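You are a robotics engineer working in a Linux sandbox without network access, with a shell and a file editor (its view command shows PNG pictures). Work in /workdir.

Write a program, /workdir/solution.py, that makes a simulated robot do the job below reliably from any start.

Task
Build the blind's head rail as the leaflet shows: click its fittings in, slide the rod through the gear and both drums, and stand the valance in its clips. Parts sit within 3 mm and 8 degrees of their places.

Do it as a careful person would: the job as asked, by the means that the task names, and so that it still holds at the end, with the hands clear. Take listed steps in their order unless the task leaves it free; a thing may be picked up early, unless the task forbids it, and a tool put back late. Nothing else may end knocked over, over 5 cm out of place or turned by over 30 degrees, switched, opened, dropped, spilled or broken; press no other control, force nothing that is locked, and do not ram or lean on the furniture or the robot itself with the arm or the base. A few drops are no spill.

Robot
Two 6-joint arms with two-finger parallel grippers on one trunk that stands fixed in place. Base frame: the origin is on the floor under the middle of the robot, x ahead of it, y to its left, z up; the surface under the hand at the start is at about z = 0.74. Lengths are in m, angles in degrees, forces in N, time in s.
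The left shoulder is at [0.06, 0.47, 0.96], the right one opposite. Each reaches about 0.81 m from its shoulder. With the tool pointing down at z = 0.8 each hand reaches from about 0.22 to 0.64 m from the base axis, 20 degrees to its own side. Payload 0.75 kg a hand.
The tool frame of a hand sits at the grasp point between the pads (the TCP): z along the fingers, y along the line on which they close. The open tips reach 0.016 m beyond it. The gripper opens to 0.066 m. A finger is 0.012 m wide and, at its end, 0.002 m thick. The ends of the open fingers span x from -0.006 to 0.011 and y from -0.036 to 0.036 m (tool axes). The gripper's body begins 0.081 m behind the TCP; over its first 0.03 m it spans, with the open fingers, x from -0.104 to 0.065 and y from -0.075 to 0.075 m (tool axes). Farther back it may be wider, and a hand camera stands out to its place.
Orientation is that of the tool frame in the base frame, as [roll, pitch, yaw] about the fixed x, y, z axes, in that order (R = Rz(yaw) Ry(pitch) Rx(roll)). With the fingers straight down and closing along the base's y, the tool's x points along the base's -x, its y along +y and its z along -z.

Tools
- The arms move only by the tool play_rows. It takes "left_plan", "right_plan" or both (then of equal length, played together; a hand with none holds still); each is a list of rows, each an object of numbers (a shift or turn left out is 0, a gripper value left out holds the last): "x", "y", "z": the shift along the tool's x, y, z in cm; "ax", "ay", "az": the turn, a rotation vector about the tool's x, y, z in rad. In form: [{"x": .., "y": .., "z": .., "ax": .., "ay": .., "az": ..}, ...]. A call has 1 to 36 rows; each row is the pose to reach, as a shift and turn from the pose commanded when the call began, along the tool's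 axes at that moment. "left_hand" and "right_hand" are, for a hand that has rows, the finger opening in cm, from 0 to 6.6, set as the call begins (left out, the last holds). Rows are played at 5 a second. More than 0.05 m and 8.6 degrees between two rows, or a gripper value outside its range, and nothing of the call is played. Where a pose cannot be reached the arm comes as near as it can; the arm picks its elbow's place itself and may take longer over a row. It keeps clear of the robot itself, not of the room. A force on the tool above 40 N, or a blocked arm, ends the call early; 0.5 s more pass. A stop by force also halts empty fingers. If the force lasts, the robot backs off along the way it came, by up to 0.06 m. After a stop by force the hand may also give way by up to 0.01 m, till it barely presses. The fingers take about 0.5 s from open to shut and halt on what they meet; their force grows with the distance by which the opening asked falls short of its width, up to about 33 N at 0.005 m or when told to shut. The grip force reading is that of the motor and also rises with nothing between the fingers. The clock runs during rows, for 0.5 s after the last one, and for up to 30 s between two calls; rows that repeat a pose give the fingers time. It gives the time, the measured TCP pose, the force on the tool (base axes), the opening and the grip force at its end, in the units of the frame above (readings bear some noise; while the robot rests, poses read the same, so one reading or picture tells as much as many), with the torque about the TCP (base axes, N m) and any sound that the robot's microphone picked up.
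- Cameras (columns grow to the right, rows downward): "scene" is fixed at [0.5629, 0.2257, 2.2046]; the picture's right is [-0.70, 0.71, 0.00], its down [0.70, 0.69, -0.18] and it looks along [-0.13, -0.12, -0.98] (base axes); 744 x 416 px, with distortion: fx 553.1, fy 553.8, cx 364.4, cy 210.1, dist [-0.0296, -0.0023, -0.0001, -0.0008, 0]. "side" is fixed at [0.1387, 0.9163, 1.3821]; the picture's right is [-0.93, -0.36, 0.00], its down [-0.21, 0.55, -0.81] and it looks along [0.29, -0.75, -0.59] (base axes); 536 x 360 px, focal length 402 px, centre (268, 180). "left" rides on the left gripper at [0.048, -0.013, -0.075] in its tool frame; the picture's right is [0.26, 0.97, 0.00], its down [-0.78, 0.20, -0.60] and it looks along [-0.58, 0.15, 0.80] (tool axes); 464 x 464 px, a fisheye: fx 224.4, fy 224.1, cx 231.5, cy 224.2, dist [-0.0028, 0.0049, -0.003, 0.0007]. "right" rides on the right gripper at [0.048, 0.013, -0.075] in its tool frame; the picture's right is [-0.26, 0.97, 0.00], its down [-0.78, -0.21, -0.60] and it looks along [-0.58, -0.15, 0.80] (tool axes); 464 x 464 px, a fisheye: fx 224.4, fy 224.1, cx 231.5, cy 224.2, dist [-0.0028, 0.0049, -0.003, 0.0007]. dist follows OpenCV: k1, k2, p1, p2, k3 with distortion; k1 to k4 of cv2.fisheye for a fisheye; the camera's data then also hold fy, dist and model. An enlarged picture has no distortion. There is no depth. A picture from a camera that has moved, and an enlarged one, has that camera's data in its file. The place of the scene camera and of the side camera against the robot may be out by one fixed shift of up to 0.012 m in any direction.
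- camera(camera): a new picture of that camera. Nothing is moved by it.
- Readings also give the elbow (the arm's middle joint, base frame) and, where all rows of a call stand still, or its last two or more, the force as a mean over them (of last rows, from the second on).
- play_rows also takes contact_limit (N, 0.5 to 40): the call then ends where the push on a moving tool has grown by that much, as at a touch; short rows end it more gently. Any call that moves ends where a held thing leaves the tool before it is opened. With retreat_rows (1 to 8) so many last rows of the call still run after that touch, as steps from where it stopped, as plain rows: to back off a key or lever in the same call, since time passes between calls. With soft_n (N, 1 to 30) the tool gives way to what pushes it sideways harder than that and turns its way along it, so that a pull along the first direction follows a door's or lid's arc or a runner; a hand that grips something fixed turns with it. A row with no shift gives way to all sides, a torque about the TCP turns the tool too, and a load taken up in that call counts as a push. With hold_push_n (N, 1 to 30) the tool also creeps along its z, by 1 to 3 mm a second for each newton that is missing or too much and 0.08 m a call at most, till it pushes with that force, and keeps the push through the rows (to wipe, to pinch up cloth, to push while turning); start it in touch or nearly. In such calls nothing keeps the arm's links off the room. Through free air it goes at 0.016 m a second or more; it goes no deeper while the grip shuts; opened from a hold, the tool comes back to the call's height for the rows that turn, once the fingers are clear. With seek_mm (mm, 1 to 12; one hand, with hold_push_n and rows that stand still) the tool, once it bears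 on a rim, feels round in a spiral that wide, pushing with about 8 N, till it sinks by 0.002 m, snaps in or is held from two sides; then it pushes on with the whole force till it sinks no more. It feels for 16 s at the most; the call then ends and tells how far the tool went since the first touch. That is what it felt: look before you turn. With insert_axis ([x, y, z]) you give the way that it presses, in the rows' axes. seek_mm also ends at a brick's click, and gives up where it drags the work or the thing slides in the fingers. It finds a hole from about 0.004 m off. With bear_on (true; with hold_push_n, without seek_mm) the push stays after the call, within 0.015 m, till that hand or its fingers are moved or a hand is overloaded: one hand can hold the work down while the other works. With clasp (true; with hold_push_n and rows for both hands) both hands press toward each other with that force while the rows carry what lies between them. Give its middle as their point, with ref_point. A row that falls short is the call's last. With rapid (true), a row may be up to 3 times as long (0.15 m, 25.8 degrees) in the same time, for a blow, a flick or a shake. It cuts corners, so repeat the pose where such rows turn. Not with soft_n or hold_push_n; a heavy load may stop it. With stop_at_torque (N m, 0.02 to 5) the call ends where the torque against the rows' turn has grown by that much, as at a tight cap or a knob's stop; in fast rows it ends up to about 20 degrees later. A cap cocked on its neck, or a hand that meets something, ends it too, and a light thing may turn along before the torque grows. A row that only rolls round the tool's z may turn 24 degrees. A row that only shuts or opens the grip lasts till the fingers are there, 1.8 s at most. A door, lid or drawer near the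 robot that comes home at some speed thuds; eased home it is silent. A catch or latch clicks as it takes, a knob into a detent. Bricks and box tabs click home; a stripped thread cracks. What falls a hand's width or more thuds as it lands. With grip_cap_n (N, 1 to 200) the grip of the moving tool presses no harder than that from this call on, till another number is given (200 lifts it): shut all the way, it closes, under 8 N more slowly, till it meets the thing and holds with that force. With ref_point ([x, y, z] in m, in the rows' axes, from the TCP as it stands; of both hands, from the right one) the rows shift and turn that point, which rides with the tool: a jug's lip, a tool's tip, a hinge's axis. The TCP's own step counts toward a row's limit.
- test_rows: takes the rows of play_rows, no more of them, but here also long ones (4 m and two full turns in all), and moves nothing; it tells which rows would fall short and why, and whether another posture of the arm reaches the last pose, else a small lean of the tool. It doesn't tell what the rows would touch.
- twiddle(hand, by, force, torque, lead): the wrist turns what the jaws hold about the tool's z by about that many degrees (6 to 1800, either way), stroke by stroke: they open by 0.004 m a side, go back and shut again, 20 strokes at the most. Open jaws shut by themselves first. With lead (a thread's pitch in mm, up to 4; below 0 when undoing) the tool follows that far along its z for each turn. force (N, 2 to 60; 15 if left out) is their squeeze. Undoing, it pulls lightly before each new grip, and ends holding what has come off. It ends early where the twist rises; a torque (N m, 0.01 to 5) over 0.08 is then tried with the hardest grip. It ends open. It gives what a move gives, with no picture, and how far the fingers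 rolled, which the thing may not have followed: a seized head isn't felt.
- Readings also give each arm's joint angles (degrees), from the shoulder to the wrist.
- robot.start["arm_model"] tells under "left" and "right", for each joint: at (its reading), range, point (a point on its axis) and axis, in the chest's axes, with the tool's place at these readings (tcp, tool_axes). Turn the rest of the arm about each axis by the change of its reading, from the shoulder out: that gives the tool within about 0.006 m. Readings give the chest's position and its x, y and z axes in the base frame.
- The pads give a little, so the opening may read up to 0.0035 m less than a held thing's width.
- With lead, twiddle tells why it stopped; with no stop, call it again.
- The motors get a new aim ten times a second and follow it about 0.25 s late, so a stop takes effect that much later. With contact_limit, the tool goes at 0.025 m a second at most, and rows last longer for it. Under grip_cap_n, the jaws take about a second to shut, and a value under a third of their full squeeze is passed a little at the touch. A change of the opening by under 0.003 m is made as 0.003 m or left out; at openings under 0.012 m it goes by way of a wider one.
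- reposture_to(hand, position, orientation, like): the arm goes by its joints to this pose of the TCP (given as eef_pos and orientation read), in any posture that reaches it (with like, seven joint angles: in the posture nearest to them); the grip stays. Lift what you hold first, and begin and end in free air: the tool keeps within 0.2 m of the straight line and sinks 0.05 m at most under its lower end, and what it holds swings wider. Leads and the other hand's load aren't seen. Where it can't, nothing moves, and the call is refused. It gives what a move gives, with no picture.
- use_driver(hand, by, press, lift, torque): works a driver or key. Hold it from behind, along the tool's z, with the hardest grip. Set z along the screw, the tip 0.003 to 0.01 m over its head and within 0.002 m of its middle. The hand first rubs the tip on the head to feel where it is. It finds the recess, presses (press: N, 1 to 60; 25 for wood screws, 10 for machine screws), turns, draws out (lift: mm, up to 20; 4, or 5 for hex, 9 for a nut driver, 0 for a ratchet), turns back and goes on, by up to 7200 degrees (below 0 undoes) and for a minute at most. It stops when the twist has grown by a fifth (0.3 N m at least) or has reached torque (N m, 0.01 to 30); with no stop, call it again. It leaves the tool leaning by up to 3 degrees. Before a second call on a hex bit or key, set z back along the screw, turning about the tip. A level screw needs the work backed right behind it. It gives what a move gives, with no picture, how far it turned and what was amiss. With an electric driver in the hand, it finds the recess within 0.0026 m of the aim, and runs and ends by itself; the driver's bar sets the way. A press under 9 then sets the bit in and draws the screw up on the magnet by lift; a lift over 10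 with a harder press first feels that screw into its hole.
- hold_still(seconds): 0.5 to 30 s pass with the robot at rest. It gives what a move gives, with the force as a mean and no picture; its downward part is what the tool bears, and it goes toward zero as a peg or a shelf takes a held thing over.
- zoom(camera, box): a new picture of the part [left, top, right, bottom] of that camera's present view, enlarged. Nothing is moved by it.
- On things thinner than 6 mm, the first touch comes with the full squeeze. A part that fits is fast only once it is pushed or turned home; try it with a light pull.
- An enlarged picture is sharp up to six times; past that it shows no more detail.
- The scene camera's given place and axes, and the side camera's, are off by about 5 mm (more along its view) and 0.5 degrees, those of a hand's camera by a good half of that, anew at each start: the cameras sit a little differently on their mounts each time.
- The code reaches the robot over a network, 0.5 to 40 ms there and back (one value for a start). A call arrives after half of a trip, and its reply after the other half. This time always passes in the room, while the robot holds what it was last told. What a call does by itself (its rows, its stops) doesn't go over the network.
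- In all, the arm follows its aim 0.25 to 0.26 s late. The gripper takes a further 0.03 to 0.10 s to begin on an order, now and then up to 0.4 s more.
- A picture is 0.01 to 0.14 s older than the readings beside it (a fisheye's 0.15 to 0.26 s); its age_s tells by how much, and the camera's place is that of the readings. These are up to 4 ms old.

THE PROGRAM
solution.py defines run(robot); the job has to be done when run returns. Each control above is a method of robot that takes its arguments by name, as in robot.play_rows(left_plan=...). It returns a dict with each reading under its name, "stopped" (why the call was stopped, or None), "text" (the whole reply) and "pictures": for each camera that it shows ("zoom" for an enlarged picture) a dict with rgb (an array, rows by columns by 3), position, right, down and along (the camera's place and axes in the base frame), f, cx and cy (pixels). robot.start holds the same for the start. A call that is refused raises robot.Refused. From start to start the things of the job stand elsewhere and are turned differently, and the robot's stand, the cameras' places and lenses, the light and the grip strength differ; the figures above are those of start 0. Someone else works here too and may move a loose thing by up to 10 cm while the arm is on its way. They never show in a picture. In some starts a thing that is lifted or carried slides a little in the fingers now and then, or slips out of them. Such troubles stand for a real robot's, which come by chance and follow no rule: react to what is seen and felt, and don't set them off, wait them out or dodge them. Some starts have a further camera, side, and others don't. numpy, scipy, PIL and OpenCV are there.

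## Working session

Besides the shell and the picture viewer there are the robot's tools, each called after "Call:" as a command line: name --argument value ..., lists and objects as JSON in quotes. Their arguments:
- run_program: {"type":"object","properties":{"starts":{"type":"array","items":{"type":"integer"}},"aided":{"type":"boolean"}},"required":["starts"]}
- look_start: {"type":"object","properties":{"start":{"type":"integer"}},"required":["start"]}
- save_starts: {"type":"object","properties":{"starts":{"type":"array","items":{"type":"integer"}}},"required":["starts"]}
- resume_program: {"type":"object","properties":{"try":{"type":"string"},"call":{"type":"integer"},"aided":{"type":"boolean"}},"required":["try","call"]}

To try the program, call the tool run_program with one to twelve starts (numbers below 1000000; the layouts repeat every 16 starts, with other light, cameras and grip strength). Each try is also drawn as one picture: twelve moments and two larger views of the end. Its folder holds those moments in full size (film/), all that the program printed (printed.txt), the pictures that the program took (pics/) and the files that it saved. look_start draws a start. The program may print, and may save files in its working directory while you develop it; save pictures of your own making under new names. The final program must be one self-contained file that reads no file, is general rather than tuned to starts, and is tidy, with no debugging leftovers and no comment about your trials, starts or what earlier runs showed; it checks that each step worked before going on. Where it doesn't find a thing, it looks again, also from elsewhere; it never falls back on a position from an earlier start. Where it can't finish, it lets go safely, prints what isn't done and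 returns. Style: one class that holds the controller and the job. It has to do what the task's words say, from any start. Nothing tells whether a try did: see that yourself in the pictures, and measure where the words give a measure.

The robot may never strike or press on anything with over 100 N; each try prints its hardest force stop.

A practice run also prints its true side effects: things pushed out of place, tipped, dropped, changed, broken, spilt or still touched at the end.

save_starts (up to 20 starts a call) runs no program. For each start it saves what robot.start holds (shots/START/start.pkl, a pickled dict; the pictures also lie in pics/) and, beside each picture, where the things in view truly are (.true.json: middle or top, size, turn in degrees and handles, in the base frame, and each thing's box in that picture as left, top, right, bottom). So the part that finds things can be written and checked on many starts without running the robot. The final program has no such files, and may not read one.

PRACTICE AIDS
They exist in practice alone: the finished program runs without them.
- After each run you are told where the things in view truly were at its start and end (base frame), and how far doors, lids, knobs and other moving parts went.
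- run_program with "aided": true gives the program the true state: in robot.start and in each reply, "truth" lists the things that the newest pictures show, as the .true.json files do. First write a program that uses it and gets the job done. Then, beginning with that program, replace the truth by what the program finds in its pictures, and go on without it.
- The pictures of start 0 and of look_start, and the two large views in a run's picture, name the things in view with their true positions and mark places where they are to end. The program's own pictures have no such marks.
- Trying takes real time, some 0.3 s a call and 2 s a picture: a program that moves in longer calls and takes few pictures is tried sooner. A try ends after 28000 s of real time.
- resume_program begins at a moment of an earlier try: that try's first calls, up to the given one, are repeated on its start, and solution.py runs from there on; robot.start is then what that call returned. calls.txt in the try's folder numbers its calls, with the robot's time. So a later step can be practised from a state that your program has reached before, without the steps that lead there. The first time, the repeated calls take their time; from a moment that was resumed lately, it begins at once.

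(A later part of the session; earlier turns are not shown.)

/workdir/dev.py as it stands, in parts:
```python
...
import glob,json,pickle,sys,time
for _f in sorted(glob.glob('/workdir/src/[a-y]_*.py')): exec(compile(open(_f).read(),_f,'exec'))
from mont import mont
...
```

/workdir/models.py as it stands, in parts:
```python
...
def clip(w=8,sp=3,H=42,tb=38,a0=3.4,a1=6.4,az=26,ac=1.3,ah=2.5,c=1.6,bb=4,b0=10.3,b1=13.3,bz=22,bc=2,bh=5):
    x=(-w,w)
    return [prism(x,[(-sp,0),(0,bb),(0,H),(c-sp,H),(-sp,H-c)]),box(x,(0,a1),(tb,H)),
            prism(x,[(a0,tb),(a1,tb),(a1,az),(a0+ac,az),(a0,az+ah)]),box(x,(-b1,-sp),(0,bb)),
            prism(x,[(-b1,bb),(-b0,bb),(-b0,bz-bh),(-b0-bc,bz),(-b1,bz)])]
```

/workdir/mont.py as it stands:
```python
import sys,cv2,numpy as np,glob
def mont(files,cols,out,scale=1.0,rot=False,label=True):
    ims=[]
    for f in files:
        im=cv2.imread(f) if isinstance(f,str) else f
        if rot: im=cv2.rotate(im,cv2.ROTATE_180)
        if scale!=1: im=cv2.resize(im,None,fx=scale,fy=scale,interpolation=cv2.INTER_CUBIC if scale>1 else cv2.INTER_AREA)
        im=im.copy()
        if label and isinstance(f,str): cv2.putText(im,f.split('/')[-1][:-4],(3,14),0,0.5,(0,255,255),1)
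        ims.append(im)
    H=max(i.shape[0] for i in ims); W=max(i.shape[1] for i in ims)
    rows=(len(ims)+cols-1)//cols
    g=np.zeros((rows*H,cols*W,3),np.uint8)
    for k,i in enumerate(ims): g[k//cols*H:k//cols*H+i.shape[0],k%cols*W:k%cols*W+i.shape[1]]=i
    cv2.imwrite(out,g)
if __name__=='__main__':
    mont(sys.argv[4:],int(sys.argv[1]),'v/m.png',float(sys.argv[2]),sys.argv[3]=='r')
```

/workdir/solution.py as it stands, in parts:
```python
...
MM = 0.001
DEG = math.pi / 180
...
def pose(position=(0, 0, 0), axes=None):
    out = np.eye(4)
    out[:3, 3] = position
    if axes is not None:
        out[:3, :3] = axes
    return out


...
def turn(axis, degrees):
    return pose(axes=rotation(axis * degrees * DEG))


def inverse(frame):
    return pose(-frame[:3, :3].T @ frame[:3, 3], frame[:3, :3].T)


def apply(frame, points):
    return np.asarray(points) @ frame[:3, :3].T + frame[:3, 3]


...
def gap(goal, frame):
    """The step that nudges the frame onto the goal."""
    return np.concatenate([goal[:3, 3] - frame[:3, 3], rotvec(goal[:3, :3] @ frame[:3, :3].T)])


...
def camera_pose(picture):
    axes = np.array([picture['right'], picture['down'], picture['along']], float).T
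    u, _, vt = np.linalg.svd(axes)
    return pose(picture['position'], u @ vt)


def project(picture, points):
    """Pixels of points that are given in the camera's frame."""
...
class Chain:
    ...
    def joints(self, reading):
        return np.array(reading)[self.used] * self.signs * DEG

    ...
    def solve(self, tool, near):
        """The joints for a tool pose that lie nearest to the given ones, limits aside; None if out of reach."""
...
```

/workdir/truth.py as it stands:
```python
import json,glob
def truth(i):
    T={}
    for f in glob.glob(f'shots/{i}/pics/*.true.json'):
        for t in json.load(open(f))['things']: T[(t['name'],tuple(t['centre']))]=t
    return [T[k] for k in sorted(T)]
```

View /workdir/v/m.png

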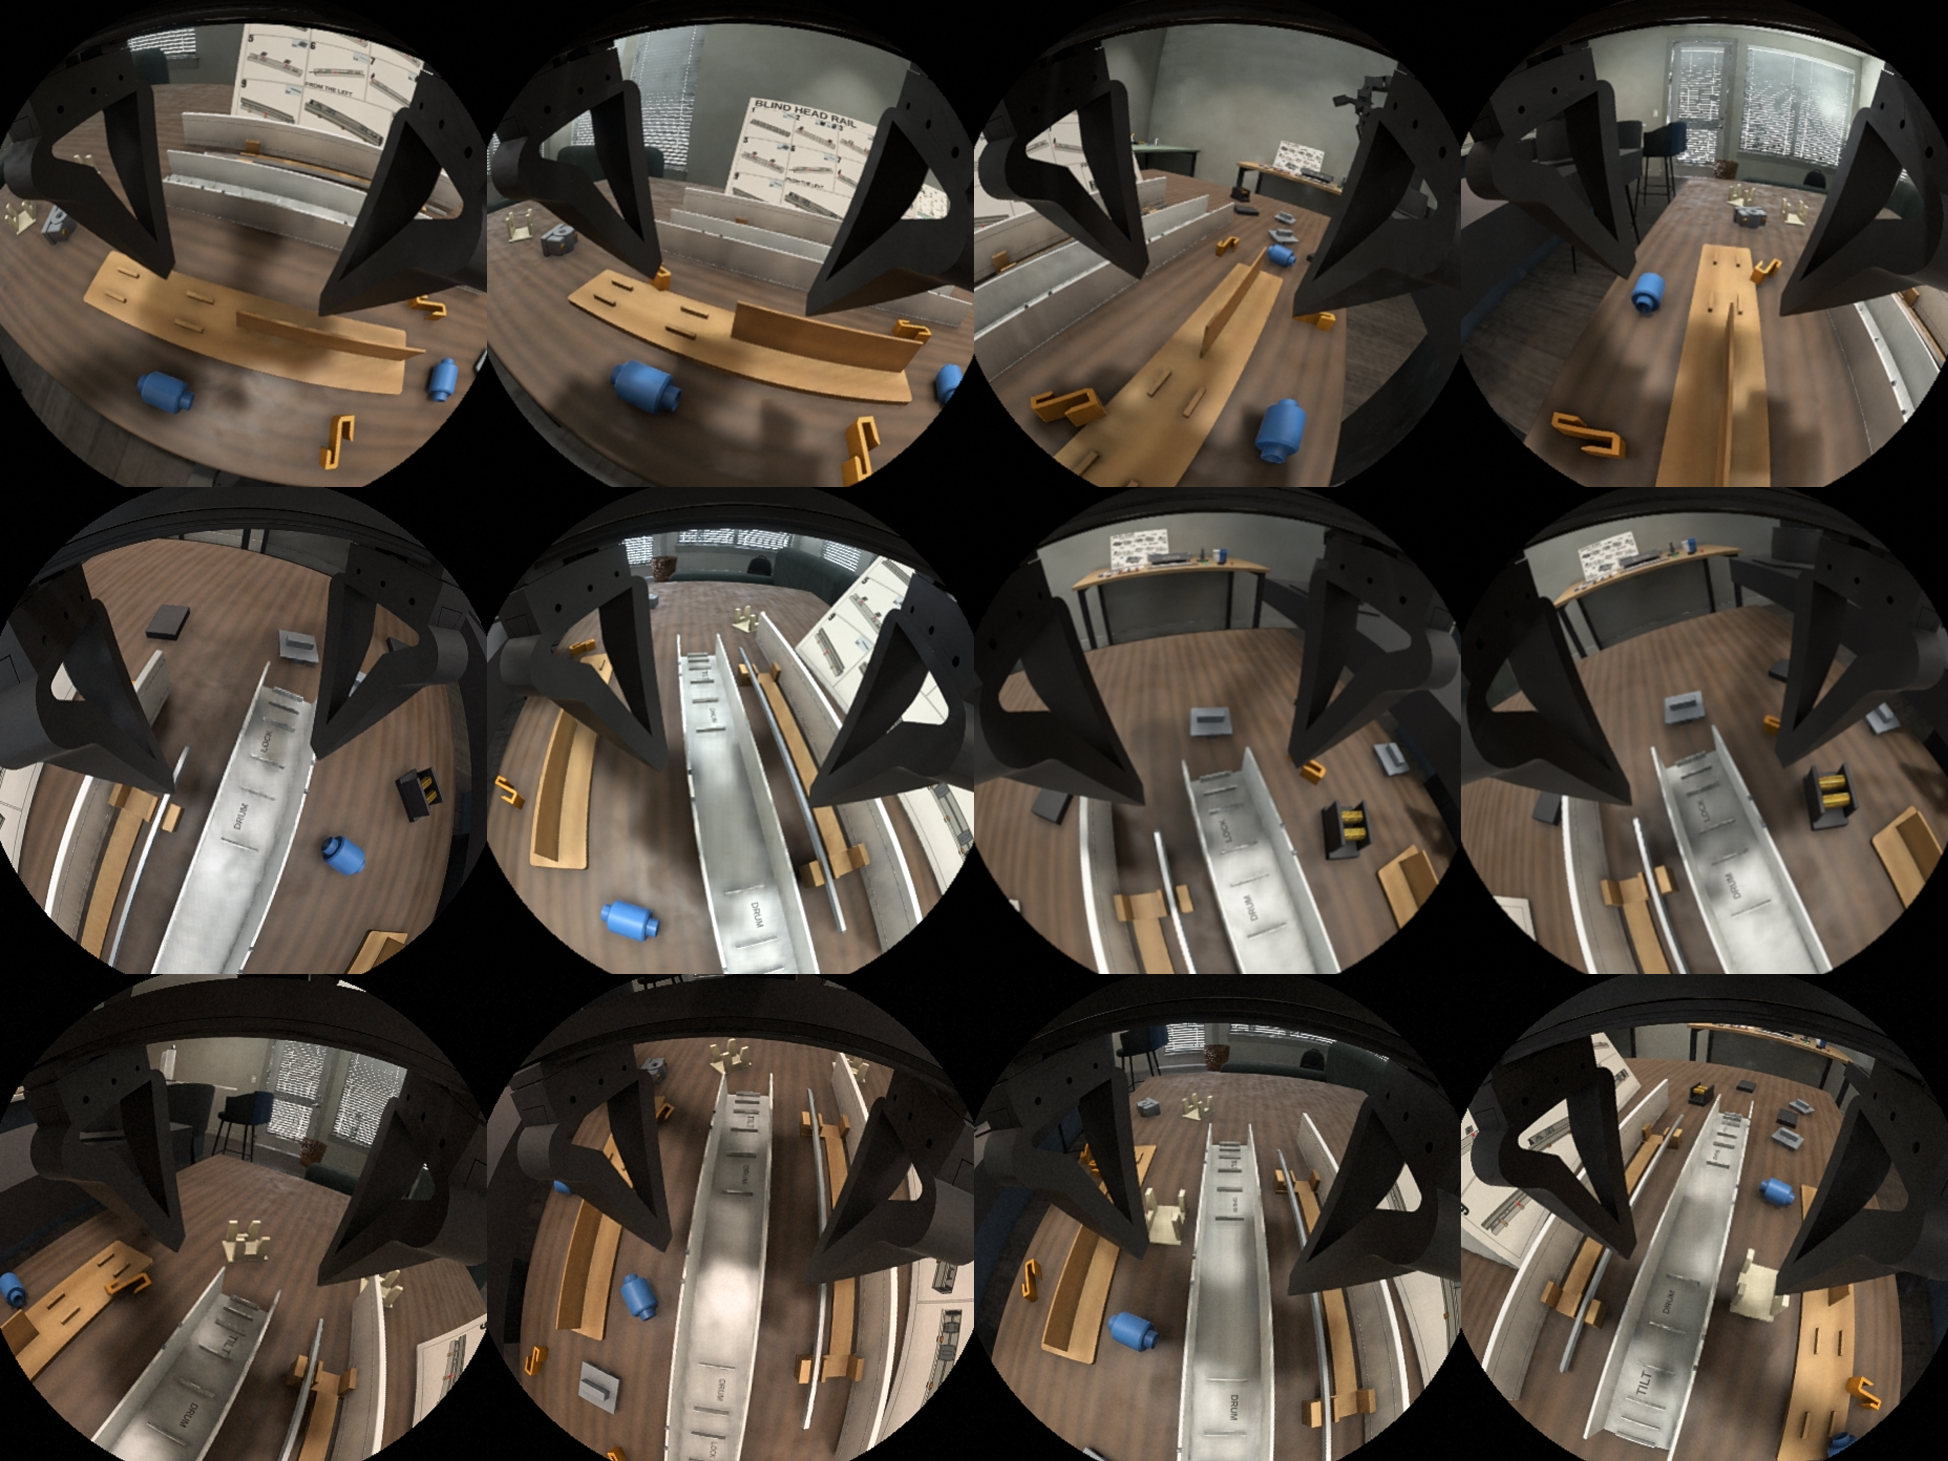

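```bash
cd /workdir && cp src/c_arm.py old_chain.py && cat > src/c_arm.py <<'EOF'


# ---------------------------------------------------------------- the arms: turning base, shoulder, elbow, ball wrist

USED_JOINTS = [0, 1, 3, 4, 5, 6]
FRICTION = np.array([0.30, 0.58, 0.40, 0.10, 0.10, 0.35]) * DEG     # how far a moving joint trails its aim
GIVE = np.array([1.33, 0.21, 0.24, 0.90, 0.45, 5.00]) * DEG         # how far a joint yields to 1 N m
DOWN = pose(axes=np.diag([-1.0, 1.0, -1.0]))


def arm_chain(model, chest):
    """An arm's measures, with joint angles that count in the same sense on both sides."""
    points, side = np.array(model['point']), math.copysign(1, model['axis'][0][2])
    signs, upper = np.array([side, 1, 1, side, 1, side]), points[3] - points[1]
    limits = np.array(model['range'])[USED_JOINTS] * signs[:, None] * DEG
    return Record(signs=signs, shoulder=np.asarray(chest) + points[1], upper=np.linalg.norm(upper),
                  fore=np.linalg.norm(points[5] - points[3]), hand=np.linalg.norm(model['tcp'] - points[5]),
                  kink=math.atan2(upper @ np.cross(model['axis'][1], Z), upper[2]) - model['at'][1] * DEG,
                  low=limits.min(1), high=limits.max(1))


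def spin_y(angle):
    c, s = math.cos(angle), math.sin(angle)
    return np.array([[c, 0, s], [0, 1, 0], [-s, 0, c]])


def spin_z(angle):
    c, s = math.cos(angle), math.sin(angle)
    return np.array([[c, -s, 0], [s, c, 0], [0, 0, 1]])


def links(chain, q):
    """The tool's pose, and for each joint its axis and a point on it."""
    base = spin_z(q[0])
    elbow = chain.shoulder + (base @ spin_y(q[1] + chain.kink))[:, 2] * chain.upper
    fore = base @ spin_y(q[1] + q[2])
    wrist = elbow + fore[:, 2] * chain.fore
    rolled = fore @ spin_z(q[3])
    tool = rolled @ spin_y(q[4]) @ spin_z(q[5])
    axes = np.array([Z, base[:, 1], base[:, 1], fore[:, 2], rolled[:, 1], tool[:, 2]])
    points = np.array([chain.shoulder, chain.shoulder, elbow, wrist, wrist, wrist])
    return pose(wrist + tool[:, 2] * chain.hand, tool), axes, points


def forward(chain, q):
    return links(chain, q)[0]


def joint_rates(chain, q, point):
    """How each joint nudges a frame at this point that rides on the tool."""
    _, axes, points = links(chain, q)
    return np.vstack([np.cross(axes, point - points).T, axes.T])


def solve_joints(chain, tool):
    """The joints for a tool pose, elbow up and wrist bent down, limits aside; None if it is out of reach."""
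    x, y, z = tool[:3, 3] - tool[:3, 2] * chain.hand - chain.shoulder
    bend = (x * x + y * y + z * z - chain.upper ** 2 - chain.fore ** 2) / (2 * chain.upper * chain.fore)
    if abs(bend) >= 1:
        return None
    bend, swing = math.acos(bend), math.atan2(y, x)
    lean = math.atan2(math.hypot(x, y), z) - math.atan2(math.sin(bend), chain.upper / chain.fore + math.cos(bend))
    w = (spin_z(swing) @ spin_y(lean + bend)).T @ tool[:3, :3]
    return np.array([swing, lean - chain.kink, bend + chain.kink, math.atan2(w[1, 2], w[0, 2]),
                     math.acos(max(-1.0, min(1.0, w[2, 2]))), math.atan2(w[2, 1], -w[2, 0])])


def sag(chain, q):
    """How far the arm's own weight bends each joint past its aim."""
    tool, axes, points = links(chain, q)
    shoulder, _, elbow, wrist = points[:4]
    hand = wrist + 0.105 * tool[:3, 2] - 0.007 * tool[:3, 0]
    weights = np.array([[0, 0, 0], [5.6, 5.0, 4.9], [0, 5.0, 4.9], [0, 0, 4.9], [0, 0, 4.9], [0, 0, 4.9]])
    centres = np.array([shoulder + 0.67 * (elbow - shoulder), elbow + 0.62 * (wrist - elbow), hand])
    levers = weights @ centres - weights.sum(1, keepdims=True) * points
    return GIVE * (axes[:, 1] * levers[:, 0] - axes[:, 0] * levers[:, 1])
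EOF
cat > src/m_class.py <<'EOF'


class Trouble(Exception):
    """A step has not worked."""


class HeadRailJob:
    """Drives both arms, keeps track of where everything is, and builds the head rail."""

    def __init__(self, robot):
        self.robot = robot
        self.sounds = ''
        self.arms = [Record(name=name, side=side, opening=OPEN, load=np.zeros(6), held=None,
                            chain=arm_chain(robot.start['arm_model'][name], robot.start['chest position']))
                     for name, side in (('left', 1), ('right', -1))]
        self.start_estimate()
        self.read(robot.start)

    # ------------------------------------------------------------ driving the arms

    def read(self, reply):
        """Takes in a reply's readings; the joint angles are sharpened by the finer reading of the tool's pose."""
        weight = np.array([1 / (0.05 * MM)] * 3 + [1 / (0.04 * DEG)] * 3)
        for arm in self.arms:
            if arm.name + '_eef_pos' in reply:
                axes = Rotation.from_euler('xyz', reply[arm.name + '_orientation'], degrees=True).as_matrix()
                arm.reading = pose(reply[arm.name + '_eef_pos'], axes)
                q = np.array(reply[arm.name + '_joint angles'])[USED_JOINTS] * arm.chain.signs * DEG
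                rates = joint_rates(arm.chain, q, arm.reading[:3, 3]) * weight[:, None]
                miss = gap(arm.reading, forward(arm.chain, q)) * weight
                self.note_joints(arm, q + np.linalg.solve(rates.T @ rates + np.eye(6) * weight[3] ** 2, rates.T @ miss))
                arm.width = reply[arm.name + '_grip_width']
                arm.force = np.array(reply.get(arm.name + '_mean force', reply[arm.name + '_contact_force']))
        self.sounds += ' '.join(line for line in reply['text'].splitlines() if 'sound' in line or 'hear' in line)
        return reply

    def take_over(self, arm):
        """Sets the arm's aim to where it stands, so that the commanded pose is known again."""
        arm.aim = arm.joints - sag(arm.chain, arm.joints)
        arm.command, like = forward(arm.chain, arm.aim), np.zeros(7)
        like[USED_JOINTS] = arm.aim * arm.chain.signs / DEG
        angles = Rotation.from_matrix(arm.command[:3, :3]).as_euler('xyz', degrees=True)
        self.read(self.robot.reposture_to(hand=arm.name, position=arm.command[:3, 3].tolist(),
                                          orientation=angles.tolist(), like=like.tolist()))

    def play(self, arm, aims, opening=None, pace=1.0):
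        """Sends the motors through these joint aims. Raises Trouble if the robot stops on the way."""
        steps, aim, command = [], arm.aim, arm.command
        for goal in aims:
            goal = np.clip(goal, arm.chain.low + 0.3 * DEG, arm.chain.high - 0.3 * DEG)
            count = 1
            while True:
                between = [aim + (goal - aim) * (k + 1) / count for k in range(count)]
                frames = [forward(arm.chain, q) for q in between]
                moves = np.array([gap(b, a) for a, b in zip([command] + frames, frames)])
                excess = max(np.linalg.norm(moves[:, :3], axis=1).max() / 0.04,
                             np.linalg.norm(moves[:, 3:], axis=1).max() / (8 * DEG),
                             np.abs(goal - aim).max() / count / (10 * DEG)) / pace
                if excess <= 1:
                    break
                count = math.ceil(count * excess)
            steps += zip(between, frames)
            aim, command = goal, frames[-1]
        if opening is not None:
            arm.opening = min(max(opening, 0.0), OPEN)
        while steps:
            rows, back = [], inverse(arm.command)
            while steps and len(rows) < 36:
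                step = gap(back @ steps[0][1], np.eye(4))
                if np.linalg.norm(step[3:]) > 165 * DEG:
                    break
                rows.append(dict(zip(('x', 'y', 'z', 'ax', 'ay', 'az'), (step * (100, 100, 100, 1, 1, 1)).tolist())))
                arm.aim, arm.command = steps.pop(0)
            order = {arm.name + '_plan': rows}
            if opening is not None:
                order[arm.name + '_hand'], opening = float(100 * arm.opening), None
            stopped = self.read(self.robot.play_rows(**order))['stopped']
            if stopped:
                self.take_over(arm)
                raise Trouble(f'the {arm.name} arm was stopped: {stopped}')

    def follow(self, arm, path, opening=None, pace=1.0, rest=1):
        """Moves through these joint readings, with each aim set ahead by the joint's friction and sag."""
        aims, before, lead = [], arm.joints, np.zeros(6)
        for q in path:
            lead = np.clip(lead + 8 * (q - before), -FRICTION, FRICTION)
            aims.append(q + lead - sag(arm.chain, q) + GIVE * arm.load)
            before = q
        self.play(arm, aims + aims[-1:] * rest, opening, pace)
EOF
cat > src/d_shapes.py <<'EOF'


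TABLE = 0.74
OPEN = 0.066
EOF
cat > mk.py <<'EOF'
import sys,glob
def source(extra=()): return ''.join(open(f).read() for f in sorted(glob.glob('/workdir/src/[a-y]_*.py')))+''.join('\n\n'+open(f).read() for f in extra)
if __name__=='__main__': open('/workdir/solution.py','w').write(source(sys.argv[1:]))
EOF
python3 - <<'EOF'
s=open('/workdir/dev.py').read()
s=s.replace("for _f in sorted(glob.glob('/workdir/src/[a-y]_*.py')): exec(compile(open(_f).read(),_f,'exec'))","import mk\nopen('/tmp/all.py','w').write(mk.source())\nexec(compile(mk.source(),'/tmp/all.py','exec'))")
open('/workdir/dev.py','w').write(s)
EOF
cat > x5.py <<'EOF'
import pickle
def slim(r): return {k:v for k,v in r.items() if k not in('pictures','truth')}
class J(HeadRailJob):
    def start_estimate(s): pass
    def note_joints(s,arm,q): arm.joints=q
def run(robot):
    j=J(robot); st=robot.start; out=dict(start=st,tiles=[],views=[],moves=[])
    def fol(arm,path,**k):
        j.follow(arm,path,**k); out['moves'].append((arm.name,path[-1],arm.aim,arm.joints))
    park=lambda arm:np.array([75*arm.side,-30,115,0,95,0])*DEG
    for arm in j.arms: j.take_over(arm)
    for arm in j.arms:
        up=arm.joints.copy(); up[1]=min(up[1],0); up[2]=95*DEG-up[1]
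        fol(arm,[up,park(arm)])
    pic=robot.camera(camera='scene')['pictures']['scene']; out['scene']=pic
    C=camera_pose(pic); H,W=pic['rgb'].shape[:2]
    g=np.array([(x,y,0.75) for x in np.arange(0.17,0.78,0.01) for y in np.arange(-0.42,0.8,0.01)])
    px=project(pic,apply(inverse(C),g)); px=px[(px[:,0]>0)&(px[:,0]<W)&(px[:,1]>0)&(px[:,1]<H)]
    k=(C[2,3]-0.74)/pic['f']/0.0008; w,h=W/k,H/k
    y0,y1=px[:,1].min(),px[:,1].max(); ny=int(np.ceil((y1-y0)/(h-6)))
    for top in np.linspace(max(y0-3,0),min(y1+3,H)-h,ny):
        xs=px[(px[:,1]>=top)&(px[:,1]<=top+h),0]; nx=int(np.ceil((xs.max()-xs.min())/(w-6)))
        for left in np.linspace(max(xs.min()-3,0),min(xs.max()+3,W)-w,nx):
            left=min(max(left,0),W-w)
            out['tiles'].append(robot.zoom(camera='scene',box=[int(left),int(top),int(left+w),int(top+h)])['pictures']['zoom'])
    T={t['name']:t for t in st['truth']}
    if 'head rail' not in T: T={t['name']:t for t in robot.camera(camera='scene')['truth']}
    out['truth']=robot.camera(camera='scene')['truth']
    rail=pose(T['head rail']['centre'])@turn(Z,T['head rail']['yaw'])
    for arm in j.arms:
        ch=arm.chain
        for along,reach,high,roll,pitch,spin in ((-0.2,0.42,0.24,0,0,0),(0.0,0.52,0.19,-20,-15,-130),(-0.1,0.36,0.17,20,-25,-40),(-0.25,0.5,0.16,15,10,60),(-0.05,0.45,0.18,-15,-20,150)):
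            P=apply(rail,[along*arm.side,0,0])-ch.shoulder; az=np.arctan2(P[1],P[0]); r=min(reach,np.hypot(*P[:2]))
            G=pose([ch.shoulder[0]+r*np.cos(az),ch.shoulder[1]+r*np.sin(az),0.74+high])@turn(Z,az/DEG)@turn(Y,pitch)@turn(X,roll)@DOWN@turn(Z,spin)
            q=solve_joints(ch,G); fol(arm,[q],rest=2)
            r=robot.camera(camera=arm.name); j.read(r); out['views'].append((arm.name,arm.joints,arm.reading,r['pictures'][arm.name]))
        if arm.name=='left' and abs(T['head rail']['centre'][0]-0.42)<0.006 and T['head rail']['centre'][1]>0.2:
            R=pose(T['tilt rod']['centre'])@turn(Z,T['tilt rod']['yaw']); P=apply(R,[-0.12,0.02,0])
            for yaw,pitch in ((0,0),(80,-25),(-80,-25),(160,10)):
                A=turn(Z,yaw)@turn(Y,pitch)@DOWN; G=pose(P-A[:3,:3]@np.array([0.02,0,0.1]),A[:3,:3]); q=solve_joints(ch,G)
                fol(arm,[solve_joints(ch,pose(G[:3,3]+[0,0,0.06],G[:3,:3])),q],rest=2)
                r=robot.camera(camera=arm.name); j.read(r); p=r['pictures'][arm.name]; u=project(p,apply(inverse(camera_pose(p)),P[None]))[0]
                z=robot.zoom(camera='left',box=[int(u[0]-70),int(u[1]-70),int(u[0]+70),int(u[1]+70)])['pictures']['zoom']
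                out['views']+=[(arm.name,arm.joints,arm.reading,p),(arm.name,arm.joints,arm.reading,z)]
                fol(arm,[solve_joints(ch,pose(G[:3,3]+[0,0,0.06],G[:3,:3]))])
        fol(arm,[park(arm)])
    pickle.dump(out,open('log.pkl','wb'))
EOF
python3 mk.py x5.py && python3 -c "import solution"
```

```text
(no output)
```

Call:
run_program --starts '[16,17,18,19,20,21,22,23]' --aided true

```text
start 16: the program ran to its end; ended at 70 s after 37 calls; force stops 0; side effects: none; picture: runs/016_start16/film.png
truly, at the start (base frame, m): head rail middle [0.52, 0.11, 0.761], turned -90.0 degrees; ladder drum middle [0.374, -0.014, 0.753], turned 166.0 degrees; ladder drum middle [0.318, 0.22, 0.753], turned -87.0 degrees; tilt rod middle [0.59, 0.122, 0.759], turned -87.0 degrees; valance middle [0.633, 0.124, 0.772], turned -87.0 degrees; tilt gear middle [0.423, 0.43, 0.753], turned -68.0 degrees; cord lock middle [0.546, -0.302, 0.756], turned -121.0 degrees; drum cradle middle [0.508, 0.479, 0.757], turned 2.0 degrees; drum cover middle [0.388, -0.107, 0.75], turned -49.0 degrees; end plate middle [0.493, -0.199, 0.745], turned 130.0 degrees; drum cradle middle [0.412, 0.539, 0.757], turned -33.0 degrees; drum cover middle [0.406, -0.225, 0.75], turned 82.0 degrees; end plate middle [0.307, -0.063, 0.745], turned 61.0 degrees; valance clip middle [0.43, 0.279, 0.751], turned 1.0 degrees; valance clip middle [0.448, 0.006, 0.748], turned -170.0 degrees; valance clip middle [0.315, 0.088, 0.748], turned -75.0 degrees
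truly, at the end (base frame, m): head rail middle [0.52, 0.11, 0.761], turned -90.0 degrees; ladder drum middle [0.374, -0.014, 0.753], turned 166.0 degrees; ladder drum middle [0.318, 0.22, 0.753], turned -87.0 degrees; tilt rod middle [0.59, 0.122, 0.759], turned -87.0 degrees; valance middle [0.633, 0.124, 0.772], turned -87.0 degrees; tilt gear middle [0.423, 0.43, 0.753], turned -68.0 degrees; cord lock middle [0.546, -0.302, 0.756], turned -121.0 degrees; drum cradle middle [0.508, 0.479, 0.757], turned 2.0 degrees; drum cover middle [0.388, -0.107, 0.75], turned -49.0 degrees; end plate middle [0.493, -0.199, 0.745], turned 130.0 degrees; drum cradle middle [0.412, 0.539, 0.757], turned -33.0 degrees; drum cover middle [0.406, -0.225, 0.75], turned 82.0 degrees; end plate middle [0.307, -0.063, 0.745], turned 61.0 degrees; valance clip middle [0.43, 0.279, 0.751], turned 1.0 degrees; valance clip middle [0.448, 0.006, 0.748], turned -170.0 degrees; valance clip middle [0.315, 0.088, 0.748], turned -75.0 degrees

start 17: the program ran to its end; ended at 69 s after 37 calls; force stops 0; side effects: none; picture: runs/016_start17/film.png
truly, at the start (base frame, m): head rail middle [0.432, 0.08, 0.761], turned -90.0 degrees; ladder drum middle [0.267, 0.499, 0.753], turned 69.0 degrees; ladder drum middle [0.345, -0.011, 0.753], turned 161.0 degrees; tilt rod middle [0.493, 0.119, 0.759], turned -90.0 degrees; valance middle [0.536, 0.119, 0.772], turned -90.0 degrees; tilt gear middle [0.341, 0.539, 0.753], turned 69.0 degrees; cord lock middle [0.265, -0.087, 0.756], turned -141.0 degrees; drum cradle middle [0.539, 0.409, 0.757], turned -53.0 degrees; drum cover middle [0.368, -0.186, 0.75], turned -90.0 degrees; end plate middle [0.277, -0.297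, 0.745], turned 101.0 degrees; drum cradle middle [0.222, 0.652, 0.757], turned 105.0 degrees; drum cover middle [0.433, -0.207, 0.75], turned 106.0 degrees; end plate middle [0.583, -0.188, 0.745], turned 9.0 degrees; valance clip middle [0.21, 0.101, 0.748], turned -105.0 degrees; valance clip middle [0.568, -0.074, 0.748], turned 16.0 degrees; valance clip middle [0.243, 0.36, 0.748], turned 126.0 degrees
truly, at the end (base frame, m): head rail middle [0.432, 0.08, 0.761], turned -90.0 degrees; ladder drum middle [0.267, 0.499, 0.753], turned 69.0 degrees; ladder drum middle [0.345, -0.011, 0.753], turned 161.0 degrees; tilt rod middle [0.493, 0.119, 0.759], turned -90.0 degrees; valance middle [0.536, 0.119, 0.772], turned -90.0 degrees; tilt gear middle [0.341, 0.539, 0.753], turned 69.0 degrees; cord lock middle [0.265, -0.087, 0.756], turned -141.0 degrees; drum cradle middle [0.539, 0.409, 0.757], turned -53.0 degrees; drum cover middle [0.368, -0.186, 0.75], turned -90.0 degrees; end plate middle [0.277, -0.297, 0.745], turned 101.0 degrees; drum cradle middle [0.222, 0.652, 0.757], turned 105.0 degrees; drum cover middle [0.433, -0.207, 0.75], turned 106.0 degrees; end plate middle [0.583, -0.188, 0.745], turned 9.0 degrees; valance clip middle [0.21, 0.101, 0.748], turned -105.0 degrees; valance clip middle [0.568, -0.074, 0.748], turned 16.0 degrees; valance clip middle [0.243, 0.36, 0.748], turned 126.0 degrees

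start 18: the program ran to its end; ended at 68 s after 35 calls; force stops 0; side effects: none; picture: runs/016_start18/film.png
truly, at the start (base frame, m): head rail middle [0.518, 0.245, 0.761], turned -90.0 degrees; ladder drum middle [0.308, 0.348, 0.753], turned 124.0 degrees; ladder drum middle [0.301, 0.587, 0.753], turned 116.0 degrees; tilt rod middle [0.595, 0.229, 0.759], turned -89.0 degrees; valance middle [0.638, 0.23, 0.772], turned -89.0 degrees; tilt gear middle [0.659, 0.51, 0.753], turned 76.0 degrees; cord lock middle [0.466, -0.087, 0.756], turned -53.0 degrees; drum cradle middle [0.441, 0.692, 0.757], turned 148.0 degrees; drum cover middle [0.322, -0.144, 0.75], turned 132.0 degrees; end plate middle [0.642, -0.085, 0.745], turned 7.0 degrees; drum cradle middle [0.352, 0.687, 0.757], turned -159.0 degrees; drum cover middle [0.328, 0.029, 0.75], turned 22.0 degrees; end plate middle [0.358, 0.128, 0.745], turned 96.0 degrees; valance clip middle [0.329, 0.221, 0.748], turned 20.0 degrees; valance clip middle [0.423, 0.566, 0.748], turned -25.0 degrees; valance clip middle [0.448, 0.326, 0.751], turned -21.0 degrees
truly, at the end (base frame, m): head rail middle [0.518, 0.245, 0.761], turned -90.0 degrees; ladder drum middle [0.308, 0.348, 0.753], turned 124.0 degrees; ladder drum middle [0.301, 0.587, 0.753], turned 116.0 degrees; tilt rod middle [0.595, 0.229, 0.759], turned -89.0 degrees; valance middle [0.638, 0.23, 0.772], turned -89.0 degrees; tilt gear middle [0.659, 0.51, 0.753], turned 76.0 degrees; cord lock middle [0.466, -0.087, 0.756], turned -53.0 degrees; drum cradle middle [0.441, 0.692, 0.757], turned 148.0 degrees; drum cover middle [0.322, -0.144, 0.75], turned 132.0 degrees; end plate middle [0.642, -0.085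, 0.745], turned 7.0 degrees; drum cradle middle [0.352, 0.687, 0.757], turned -159.0 degrees; drum cover middle [0.328, 0.029, 0.75], turned 22.0 degrees; end plate middle [0.358, 0.128, 0.745], turned 96.0 degrees; valance clip middle [0.329, 0.221, 0.748], turned 20.0 degrees; valance clip middle [0.423, 0.566, 0.748], turned -25.0 degrees; valance clip middle [0.448, 0.326, 0.751], turned -21.0 degrees

start 19: the program ran to its end; ended at 71 s after 38 calls; force stops 0; side effects: none; picture: runs/016_start19/film.png
truly, at the start (base frame, m): head rail middle [0.42, 0.06, 0.761], turned -90.0 degrees; ladder drum middle [0.214, 0.336, 0.753], turned 1.0 degrees; ladder drum middle [0.228, 0.199, 0.753], turned -100.0 degrees; tilt rod middle [0.478, 0.06, 0.759], turned -90.0 degrees; valance middle [0.521, 0.061, 0.772], turned -90.0 degrees; tilt gear middle [0.523, 0.439, 0.753], turned -3.0 degrees; cord lock middle [0.328, -0.071, 0.756], turned -21.0 degrees; drum cradle middle [0.404, 0.565, 0.757], turned 120.0 degrees; drum cover middle [0.407, -0.23, 0.75], turned -102.0 degrees; end plate middle [0.583, -0.171, 0.745], turned 156.0 degrees; drum cradle middle [0.282, 0.356, 0.757], turned -151.0 degrees; drum cover middle [0.208, -0.12, 0.75], turned 170.0 degrees; end plate middle [0.263, -0.229, 0.745], turned -150.0 degrees; valance clip middle [0.245, 0.057, 0.753], turned -163.0 degrees; valance clip middle [0.33, -0.148, 0.748], turned 40.0 degrees; valance clip middle [0.348, 0.158, 0.748], turned -57.0 degrees
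truly, at the end (base frame, m): head rail middle [0.42, 0.06, 0.761], turned -90.0 degrees; ladder drum middle [0.214, 0.336, 0.753], turned 1.0 degrees; ladder drum middle [0.228, 0.199, 0.753], turned -100.0 degrees; tilt rod middle [0.478, 0.06, 0.759], turned -90.0 degrees; valance middle [0.521, 0.061, 0.772], turned -90.0 degrees; tilt gear middle [0.523, 0.439, 0.753], turned -3.0 degrees; cord lock middle [0.328, -0.071, 0.756], turned -21.0 degrees; drum cradle middle [0.404, 0.565, 0.757], turned 120.0 degrees; drum cover middle [0.407, -0.23, 0.75], turned -102.0 degrees; end plate middle [0.583, -0.171, 0.745], turned 156.0 degrees; drum cradle middle [0.282, 0.356, 0.757], turned -151.0 degrees; drum cover middle [0.208, -0.12, 0.75], turned 170.0 degrees; end plate middle [0.263, -0.229, 0.745], turned -150.0 degrees; valance clip middle [0.245, 0.057, 0.753], turned -163.0 degrees; valance clip middle [0.33, -0.148, 0.748], turned 40.0 degrees; valance clip middle [0.348, 0.158, 0.748], turned -57.0 degrees

start 20: the program ran to its end; ended at 70 s after 37 calls; force stops 0; side effects: none; picture: runs/016_start20/film.png
truly, at the start (base frame, m): head rail middle [0.52, 0.16, 0.761], turned -90.0 degrees; ladder drum middle [0.445, 0.114, 0.753], turned 165.0 degrees; ladder drum middle [0.354, 0.373, 0.759], turned -63.0 degrees; tilt rod middle [0.589, 0.171, 0.759], turned -89.0 degrees; valance middle [0.632, 0.172, 0.772], turned -89.0 degrees; tilt gear middle [0.358, 0.513, 0.753], turned -139.0 degrees; cord lock middle [0.587, -0.107, 0.756], turned 169.0 degrees; drum cradle middle [0.462, 0.497, 0.757], turned -29.0 degrees; drum cover middle [0.426, -0.022, 0.75], turned -113.0 degrees; end plate middle [0.422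, -0.102, 0.745], turned -8.0 degrees; drum cradle middle [0.454, 0.231, 0.757], turned 176.0 degrees; drum cover middle [0.387, -0.175, 0.75], turned 53.0 degrees; end plate middle [0.511, -0.221, 0.745], turned -6.0 degrees; valance clip middle [0.338, 0.319, 0.751], turned -177.0 degrees; valance clip middle [0.292, 0.372, 0.748], turned 26.0 degrees; valance clip middle [0.312, 0.146, 0.748], turned 39.0 degrees
truly, at the end (base frame, m): head rail middle [0.52, 0.16, 0.761], turned -90.0 degrees; ladder drum middle [0.445, 0.114, 0.753], turned 165.0 degrees; ladder drum middle [0.354, 0.373, 0.759], turned -63.0 degrees; tilt rod middle [0.589, 0.171, 0.759], turned -89.0 degrees; valance middle [0.632, 0.172, 0.772], turned -89.0 degrees; tilt gear middle [0.358, 0.513, 0.753], turned -139.0 degrees; cord lock middle [0.587, -0.107, 0.756], turned 169.0 degrees; drum cradle middle [0.462, 0.497, 0.757], turned -29.0 degrees; drum cover middle [0.426, -0.022, 0.75], turned -113.0 degrees; end plate middle [0.422, -0.102, 0.745], turned -8.0 degrees; drum cradle middle [0.454, 0.231, 0.757], turned 176.0 degrees; drum cover middle [0.387, -0.175, 0.75], turned 53.0 degrees; end plate middle [0.511, -0.221, 0.745], turned -6.0 degrees; valance clip middle [0.338, 0.319, 0.751], turned -177.0 degrees; valance clip middle [0.292, 0.372, 0.748], turned 26.0 degrees; valance clip middle [0.312, 0.146, 0.748], turned 39.0 degrees

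start 21: the program ran to its end; ended at 94 s after 54 calls; force stops 0; side effects: none; picture: runs/016_start21/film.png
truly, at the start (base frame, m): head rail middle [0.415, 0.265, 0.761], turned -91.0 degrees; ladder drum middle [0.347, 0.5, 0.753], turned 70.0 degrees; ladder drum middle [0.217, 0.359, 0.753], turned -172.0 degrees; tilt rod middle [0.486, 0.158, 0.759], turned -88.0 degrees; valance middle [0.529, 0.16, 0.772], turned -88.0 degrees; tilt gear middle [0.281, 0.54, 0.753], turned -101.0 degrees; cord lock middle [0.284, -0.239, 0.756], turned -11.0 degrees; drum cradle middle [0.27, 0.658, 0.757], turned -64.0 degrees; drum cover middle [0.211, 0.227, 0.75], turned 73.0 degrees; end plate middle [0.407, -0.254, 0.745], turned 144.0 degrees; drum cradle middle [0.43, 0.593, 0.757], turned -81.0 degrees; drum cover middle [0.31, -0.142, 0.75], turned 33.0 degrees; end plate middle [0.507, -0.182, 0.745], turned 145.0 degrees; valance clip middle [0.288, 0.412, 0.754], turned 140.0 degrees; valance clip middle [0.456, -0.079, 0.748], turned 69.0 degrees; valance clip middle [0.26, -0.023, 0.748], turned 126.0 degrees
truly, at the end (base frame, m): head rail middle [0.415, 0.265, 0.761], turned -91.0 degrees; ladder drum middle [0.347, 0.5, 0.753], turned 70.0 degrees; ladder drum middle [0.217, 0.359, 0.753], turned -172.0 degrees; tilt rod middle [0.486, 0.158, 0.759], turned -88.0 degrees; valance middle [0.529, 0.16, 0.772], turned -88.0 degrees; tilt gear middle [0.281, 0.54, 0.753], turned -101.0 degrees; cord lock middle [0.284, -0.239, 0.756], turned -11.0 degrees; drum cradle middle [0.27, 0.658, 0.757], turned -64.0 degrees; drum cover middle [0.211, 0.227, 0.75], turned 73.0 degrees; end plate middle [0.407, -0.254,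 0.745], turned 144.0 degrees; drum cradle middle [0.43, 0.593, 0.757], turned -81.0 degrees; drum cover middle [0.31, -0.142, 0.75], turned 33.0 degrees; end plate middle [0.507, -0.182, 0.745], turned 145.0 degrees; valance clip middle [0.288, 0.412, 0.754], turned 140.0 degrees; valance clip middle [0.456, -0.079, 0.748], turned 69.0 degrees; valance clip middle [0.26, -0.023, 0.748], turned 126.0 degrees

start 22: the program ran to its end; ended at 71 s after 35 calls; force stops 0; side effects: none; picture: runs/016_start22/film.png
truly, at the start (base frame, m): head rail middle [0.52, 0.06, 0.761], turned -90.0 degrees; ladder drum middle [0.531, 0.522, 0.753], turned -159.0 degrees; ladder drum middle [0.45, 0.097, 0.753], turned -98.0 degrees; tilt rod middle [0.591, 0.134, 0.759], turned -92.0 degrees; valance middle [0.634, 0.132, 0.772], turned -92.0 degrees; tilt gear middle [0.405, 0.328, 0.753], turned -6.0 degrees; cord lock middle [0.537, -0.255, 0.756], turned 113.0 degrees; drum cradle middle [0.519, 0.594, 0.757], turned 94.0 degrees; drum cover middle [0.437, -0.215, 0.75], turned 115.0 degrees; end plate middle [0.444, -0.105, 0.745], turned 166.0 degrees; drum cradle middle [0.536, 0.361, 0.757], turned 179.0 degrees; drum cover middle [0.453, -0.036, 0.75], turned -92.0 degrees; end plate middle [0.334, -0.108, 0.745], turned -19.0 degrees; valance clip middle [0.687, 0.107, 0.748], turned 14.0 degrees; valance clip middle [0.456, 0.21, 0.748], turned 77.0 degrees; valance clip middle [0.318, 0.187, 0.748], turned -155.0 degrees
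truly, at the end (base frame, m): head rail middle [0.52, 0.06, 0.761], turned -90.0 degrees; ladder drum middle [0.531, 0.522, 0.753], turned -159.0 degrees; ladder drum middle [0.45, 0.097, 0.753], turned -98.0 degrees; tilt rod middle [0.591, 0.134, 0.759], turned -92.0 degrees; valance middle [0.634, 0.132, 0.772], turned -92.0 degrees; tilt gear middle [0.405, 0.328, 0.753], turned -6.0 degrees; cord lock middle [0.537, -0.255, 0.756], turned 113.0 degrees; drum cradle middle [0.519, 0.594, 0.757], turned 94.0 degrees; drum cover middle [0.437, -0.215, 0.75], turned 115.0 degrees; end plate middle [0.444, -0.105, 0.745], turned 166.0 degrees; drum cradle middle [0.536, 0.361, 0.757], turned 179.0 degrees; drum cover middle [0.453, -0.036, 0.75], turned -92.0 degrees; end plate middle [0.334, -0.108, 0.745], turned -19.0 degrees; valance clip middle [0.687, 0.107, 0.748], turned 14.0 degrees; valance clip middle [0.456, 0.21, 0.748], turned 77.0 degrees; valance clip middle [0.318, 0.187, 0.748], turned -155.0 degrees

start 23: the program ran to its end; ended at 95 s after 53 calls; force stops 0; side effects: none; picture: runs/016_start23/film.png
truly, at the start (base frame, m): head rail middle [0.419, 0.262, 0.761], turned -93.0 degrees; ladder drum middle [0.514, 0.694, 0.753], turned -117.0 degrees; ladder drum middle [0.217, 0.447, 0.753], turned -149.0 degrees; tilt rod middle [0.492, 0.26, 0.759], turned -90.0 degrees; valance middle [0.535, 0.26, 0.772], turned -90.0 degrees; tilt gear middle [0.398, 0.559, 0.753], turned 176.0 degrees; cord lock middle [0.286, 0.123, 0.756], turned 5.0 degrees; drum cradle middle [0.44, 0.662, 0.757], turned -118.0 degrees; drum cover middle [0.614, -0.03, 0.75], turned 56.0 degrees; end plate middle [0.425, -0.077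, 0.745], turned -170.0 degrees; drum cradle middle [0.323, 0.593, 0.757], turned 31.0 degrees; drum cover middle [0.337, -0.067, 0.75], turned -100.0 degrees; end plate middle [0.251, -0.098, 0.745], turned 127.0 degrees; valance clip middle [0.258, -0.004, 0.748], turned 124.0 degrees; valance clip middle [0.589, 0.278, 0.748], turned 95.0 degrees; valance clip middle [0.233, 0.139, 0.748], turned -169.0 degrees
truly, at the end (base frame, m): head rail middle [0.419, 0.262, 0.761], turned -93.0 degrees; ladder drum middle [0.514, 0.694, 0.753], turned -117.0 degrees; ladder drum middle [0.217, 0.447, 0.753], turned -149.0 degrees; tilt rod middle [0.492, 0.26, 0.759], turned -90.0 degrees; valance middle [0.535, 0.26, 0.772], turned -90.0 degrees; tilt gear middle [0.398, 0.559, 0.753], turned 176.0 degrees; cord lock middle [0.286, 0.123, 0.756], turned 5.0 degrees; drum cradle middle [0.44, 0.662, 0.757], turned -118.0 degrees; drum cover middle [0.614, -0.03, 0.75], turned 56.0 degrees; end plate middle [0.425, -0.077, 0.745], turned -170.0 degrees; drum cradle middle [0.323, 0.593, 0.757], turned 31.0 degrees; drum cover middle [0.337, -0.067, 0.75], turned -100.0 degrees; end plate middle [0.251, -0.098, 0.745], turned 127.0 degrees; valance clip middle [0.258, -0.004, 0.748], turned 124.0 degrees; valance clip middle [0.589, 0.278, 0.748], turned 95.0 degrees; valance clip middle [0.233, 0.139, 0.748], turned -169.0 degrees
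```

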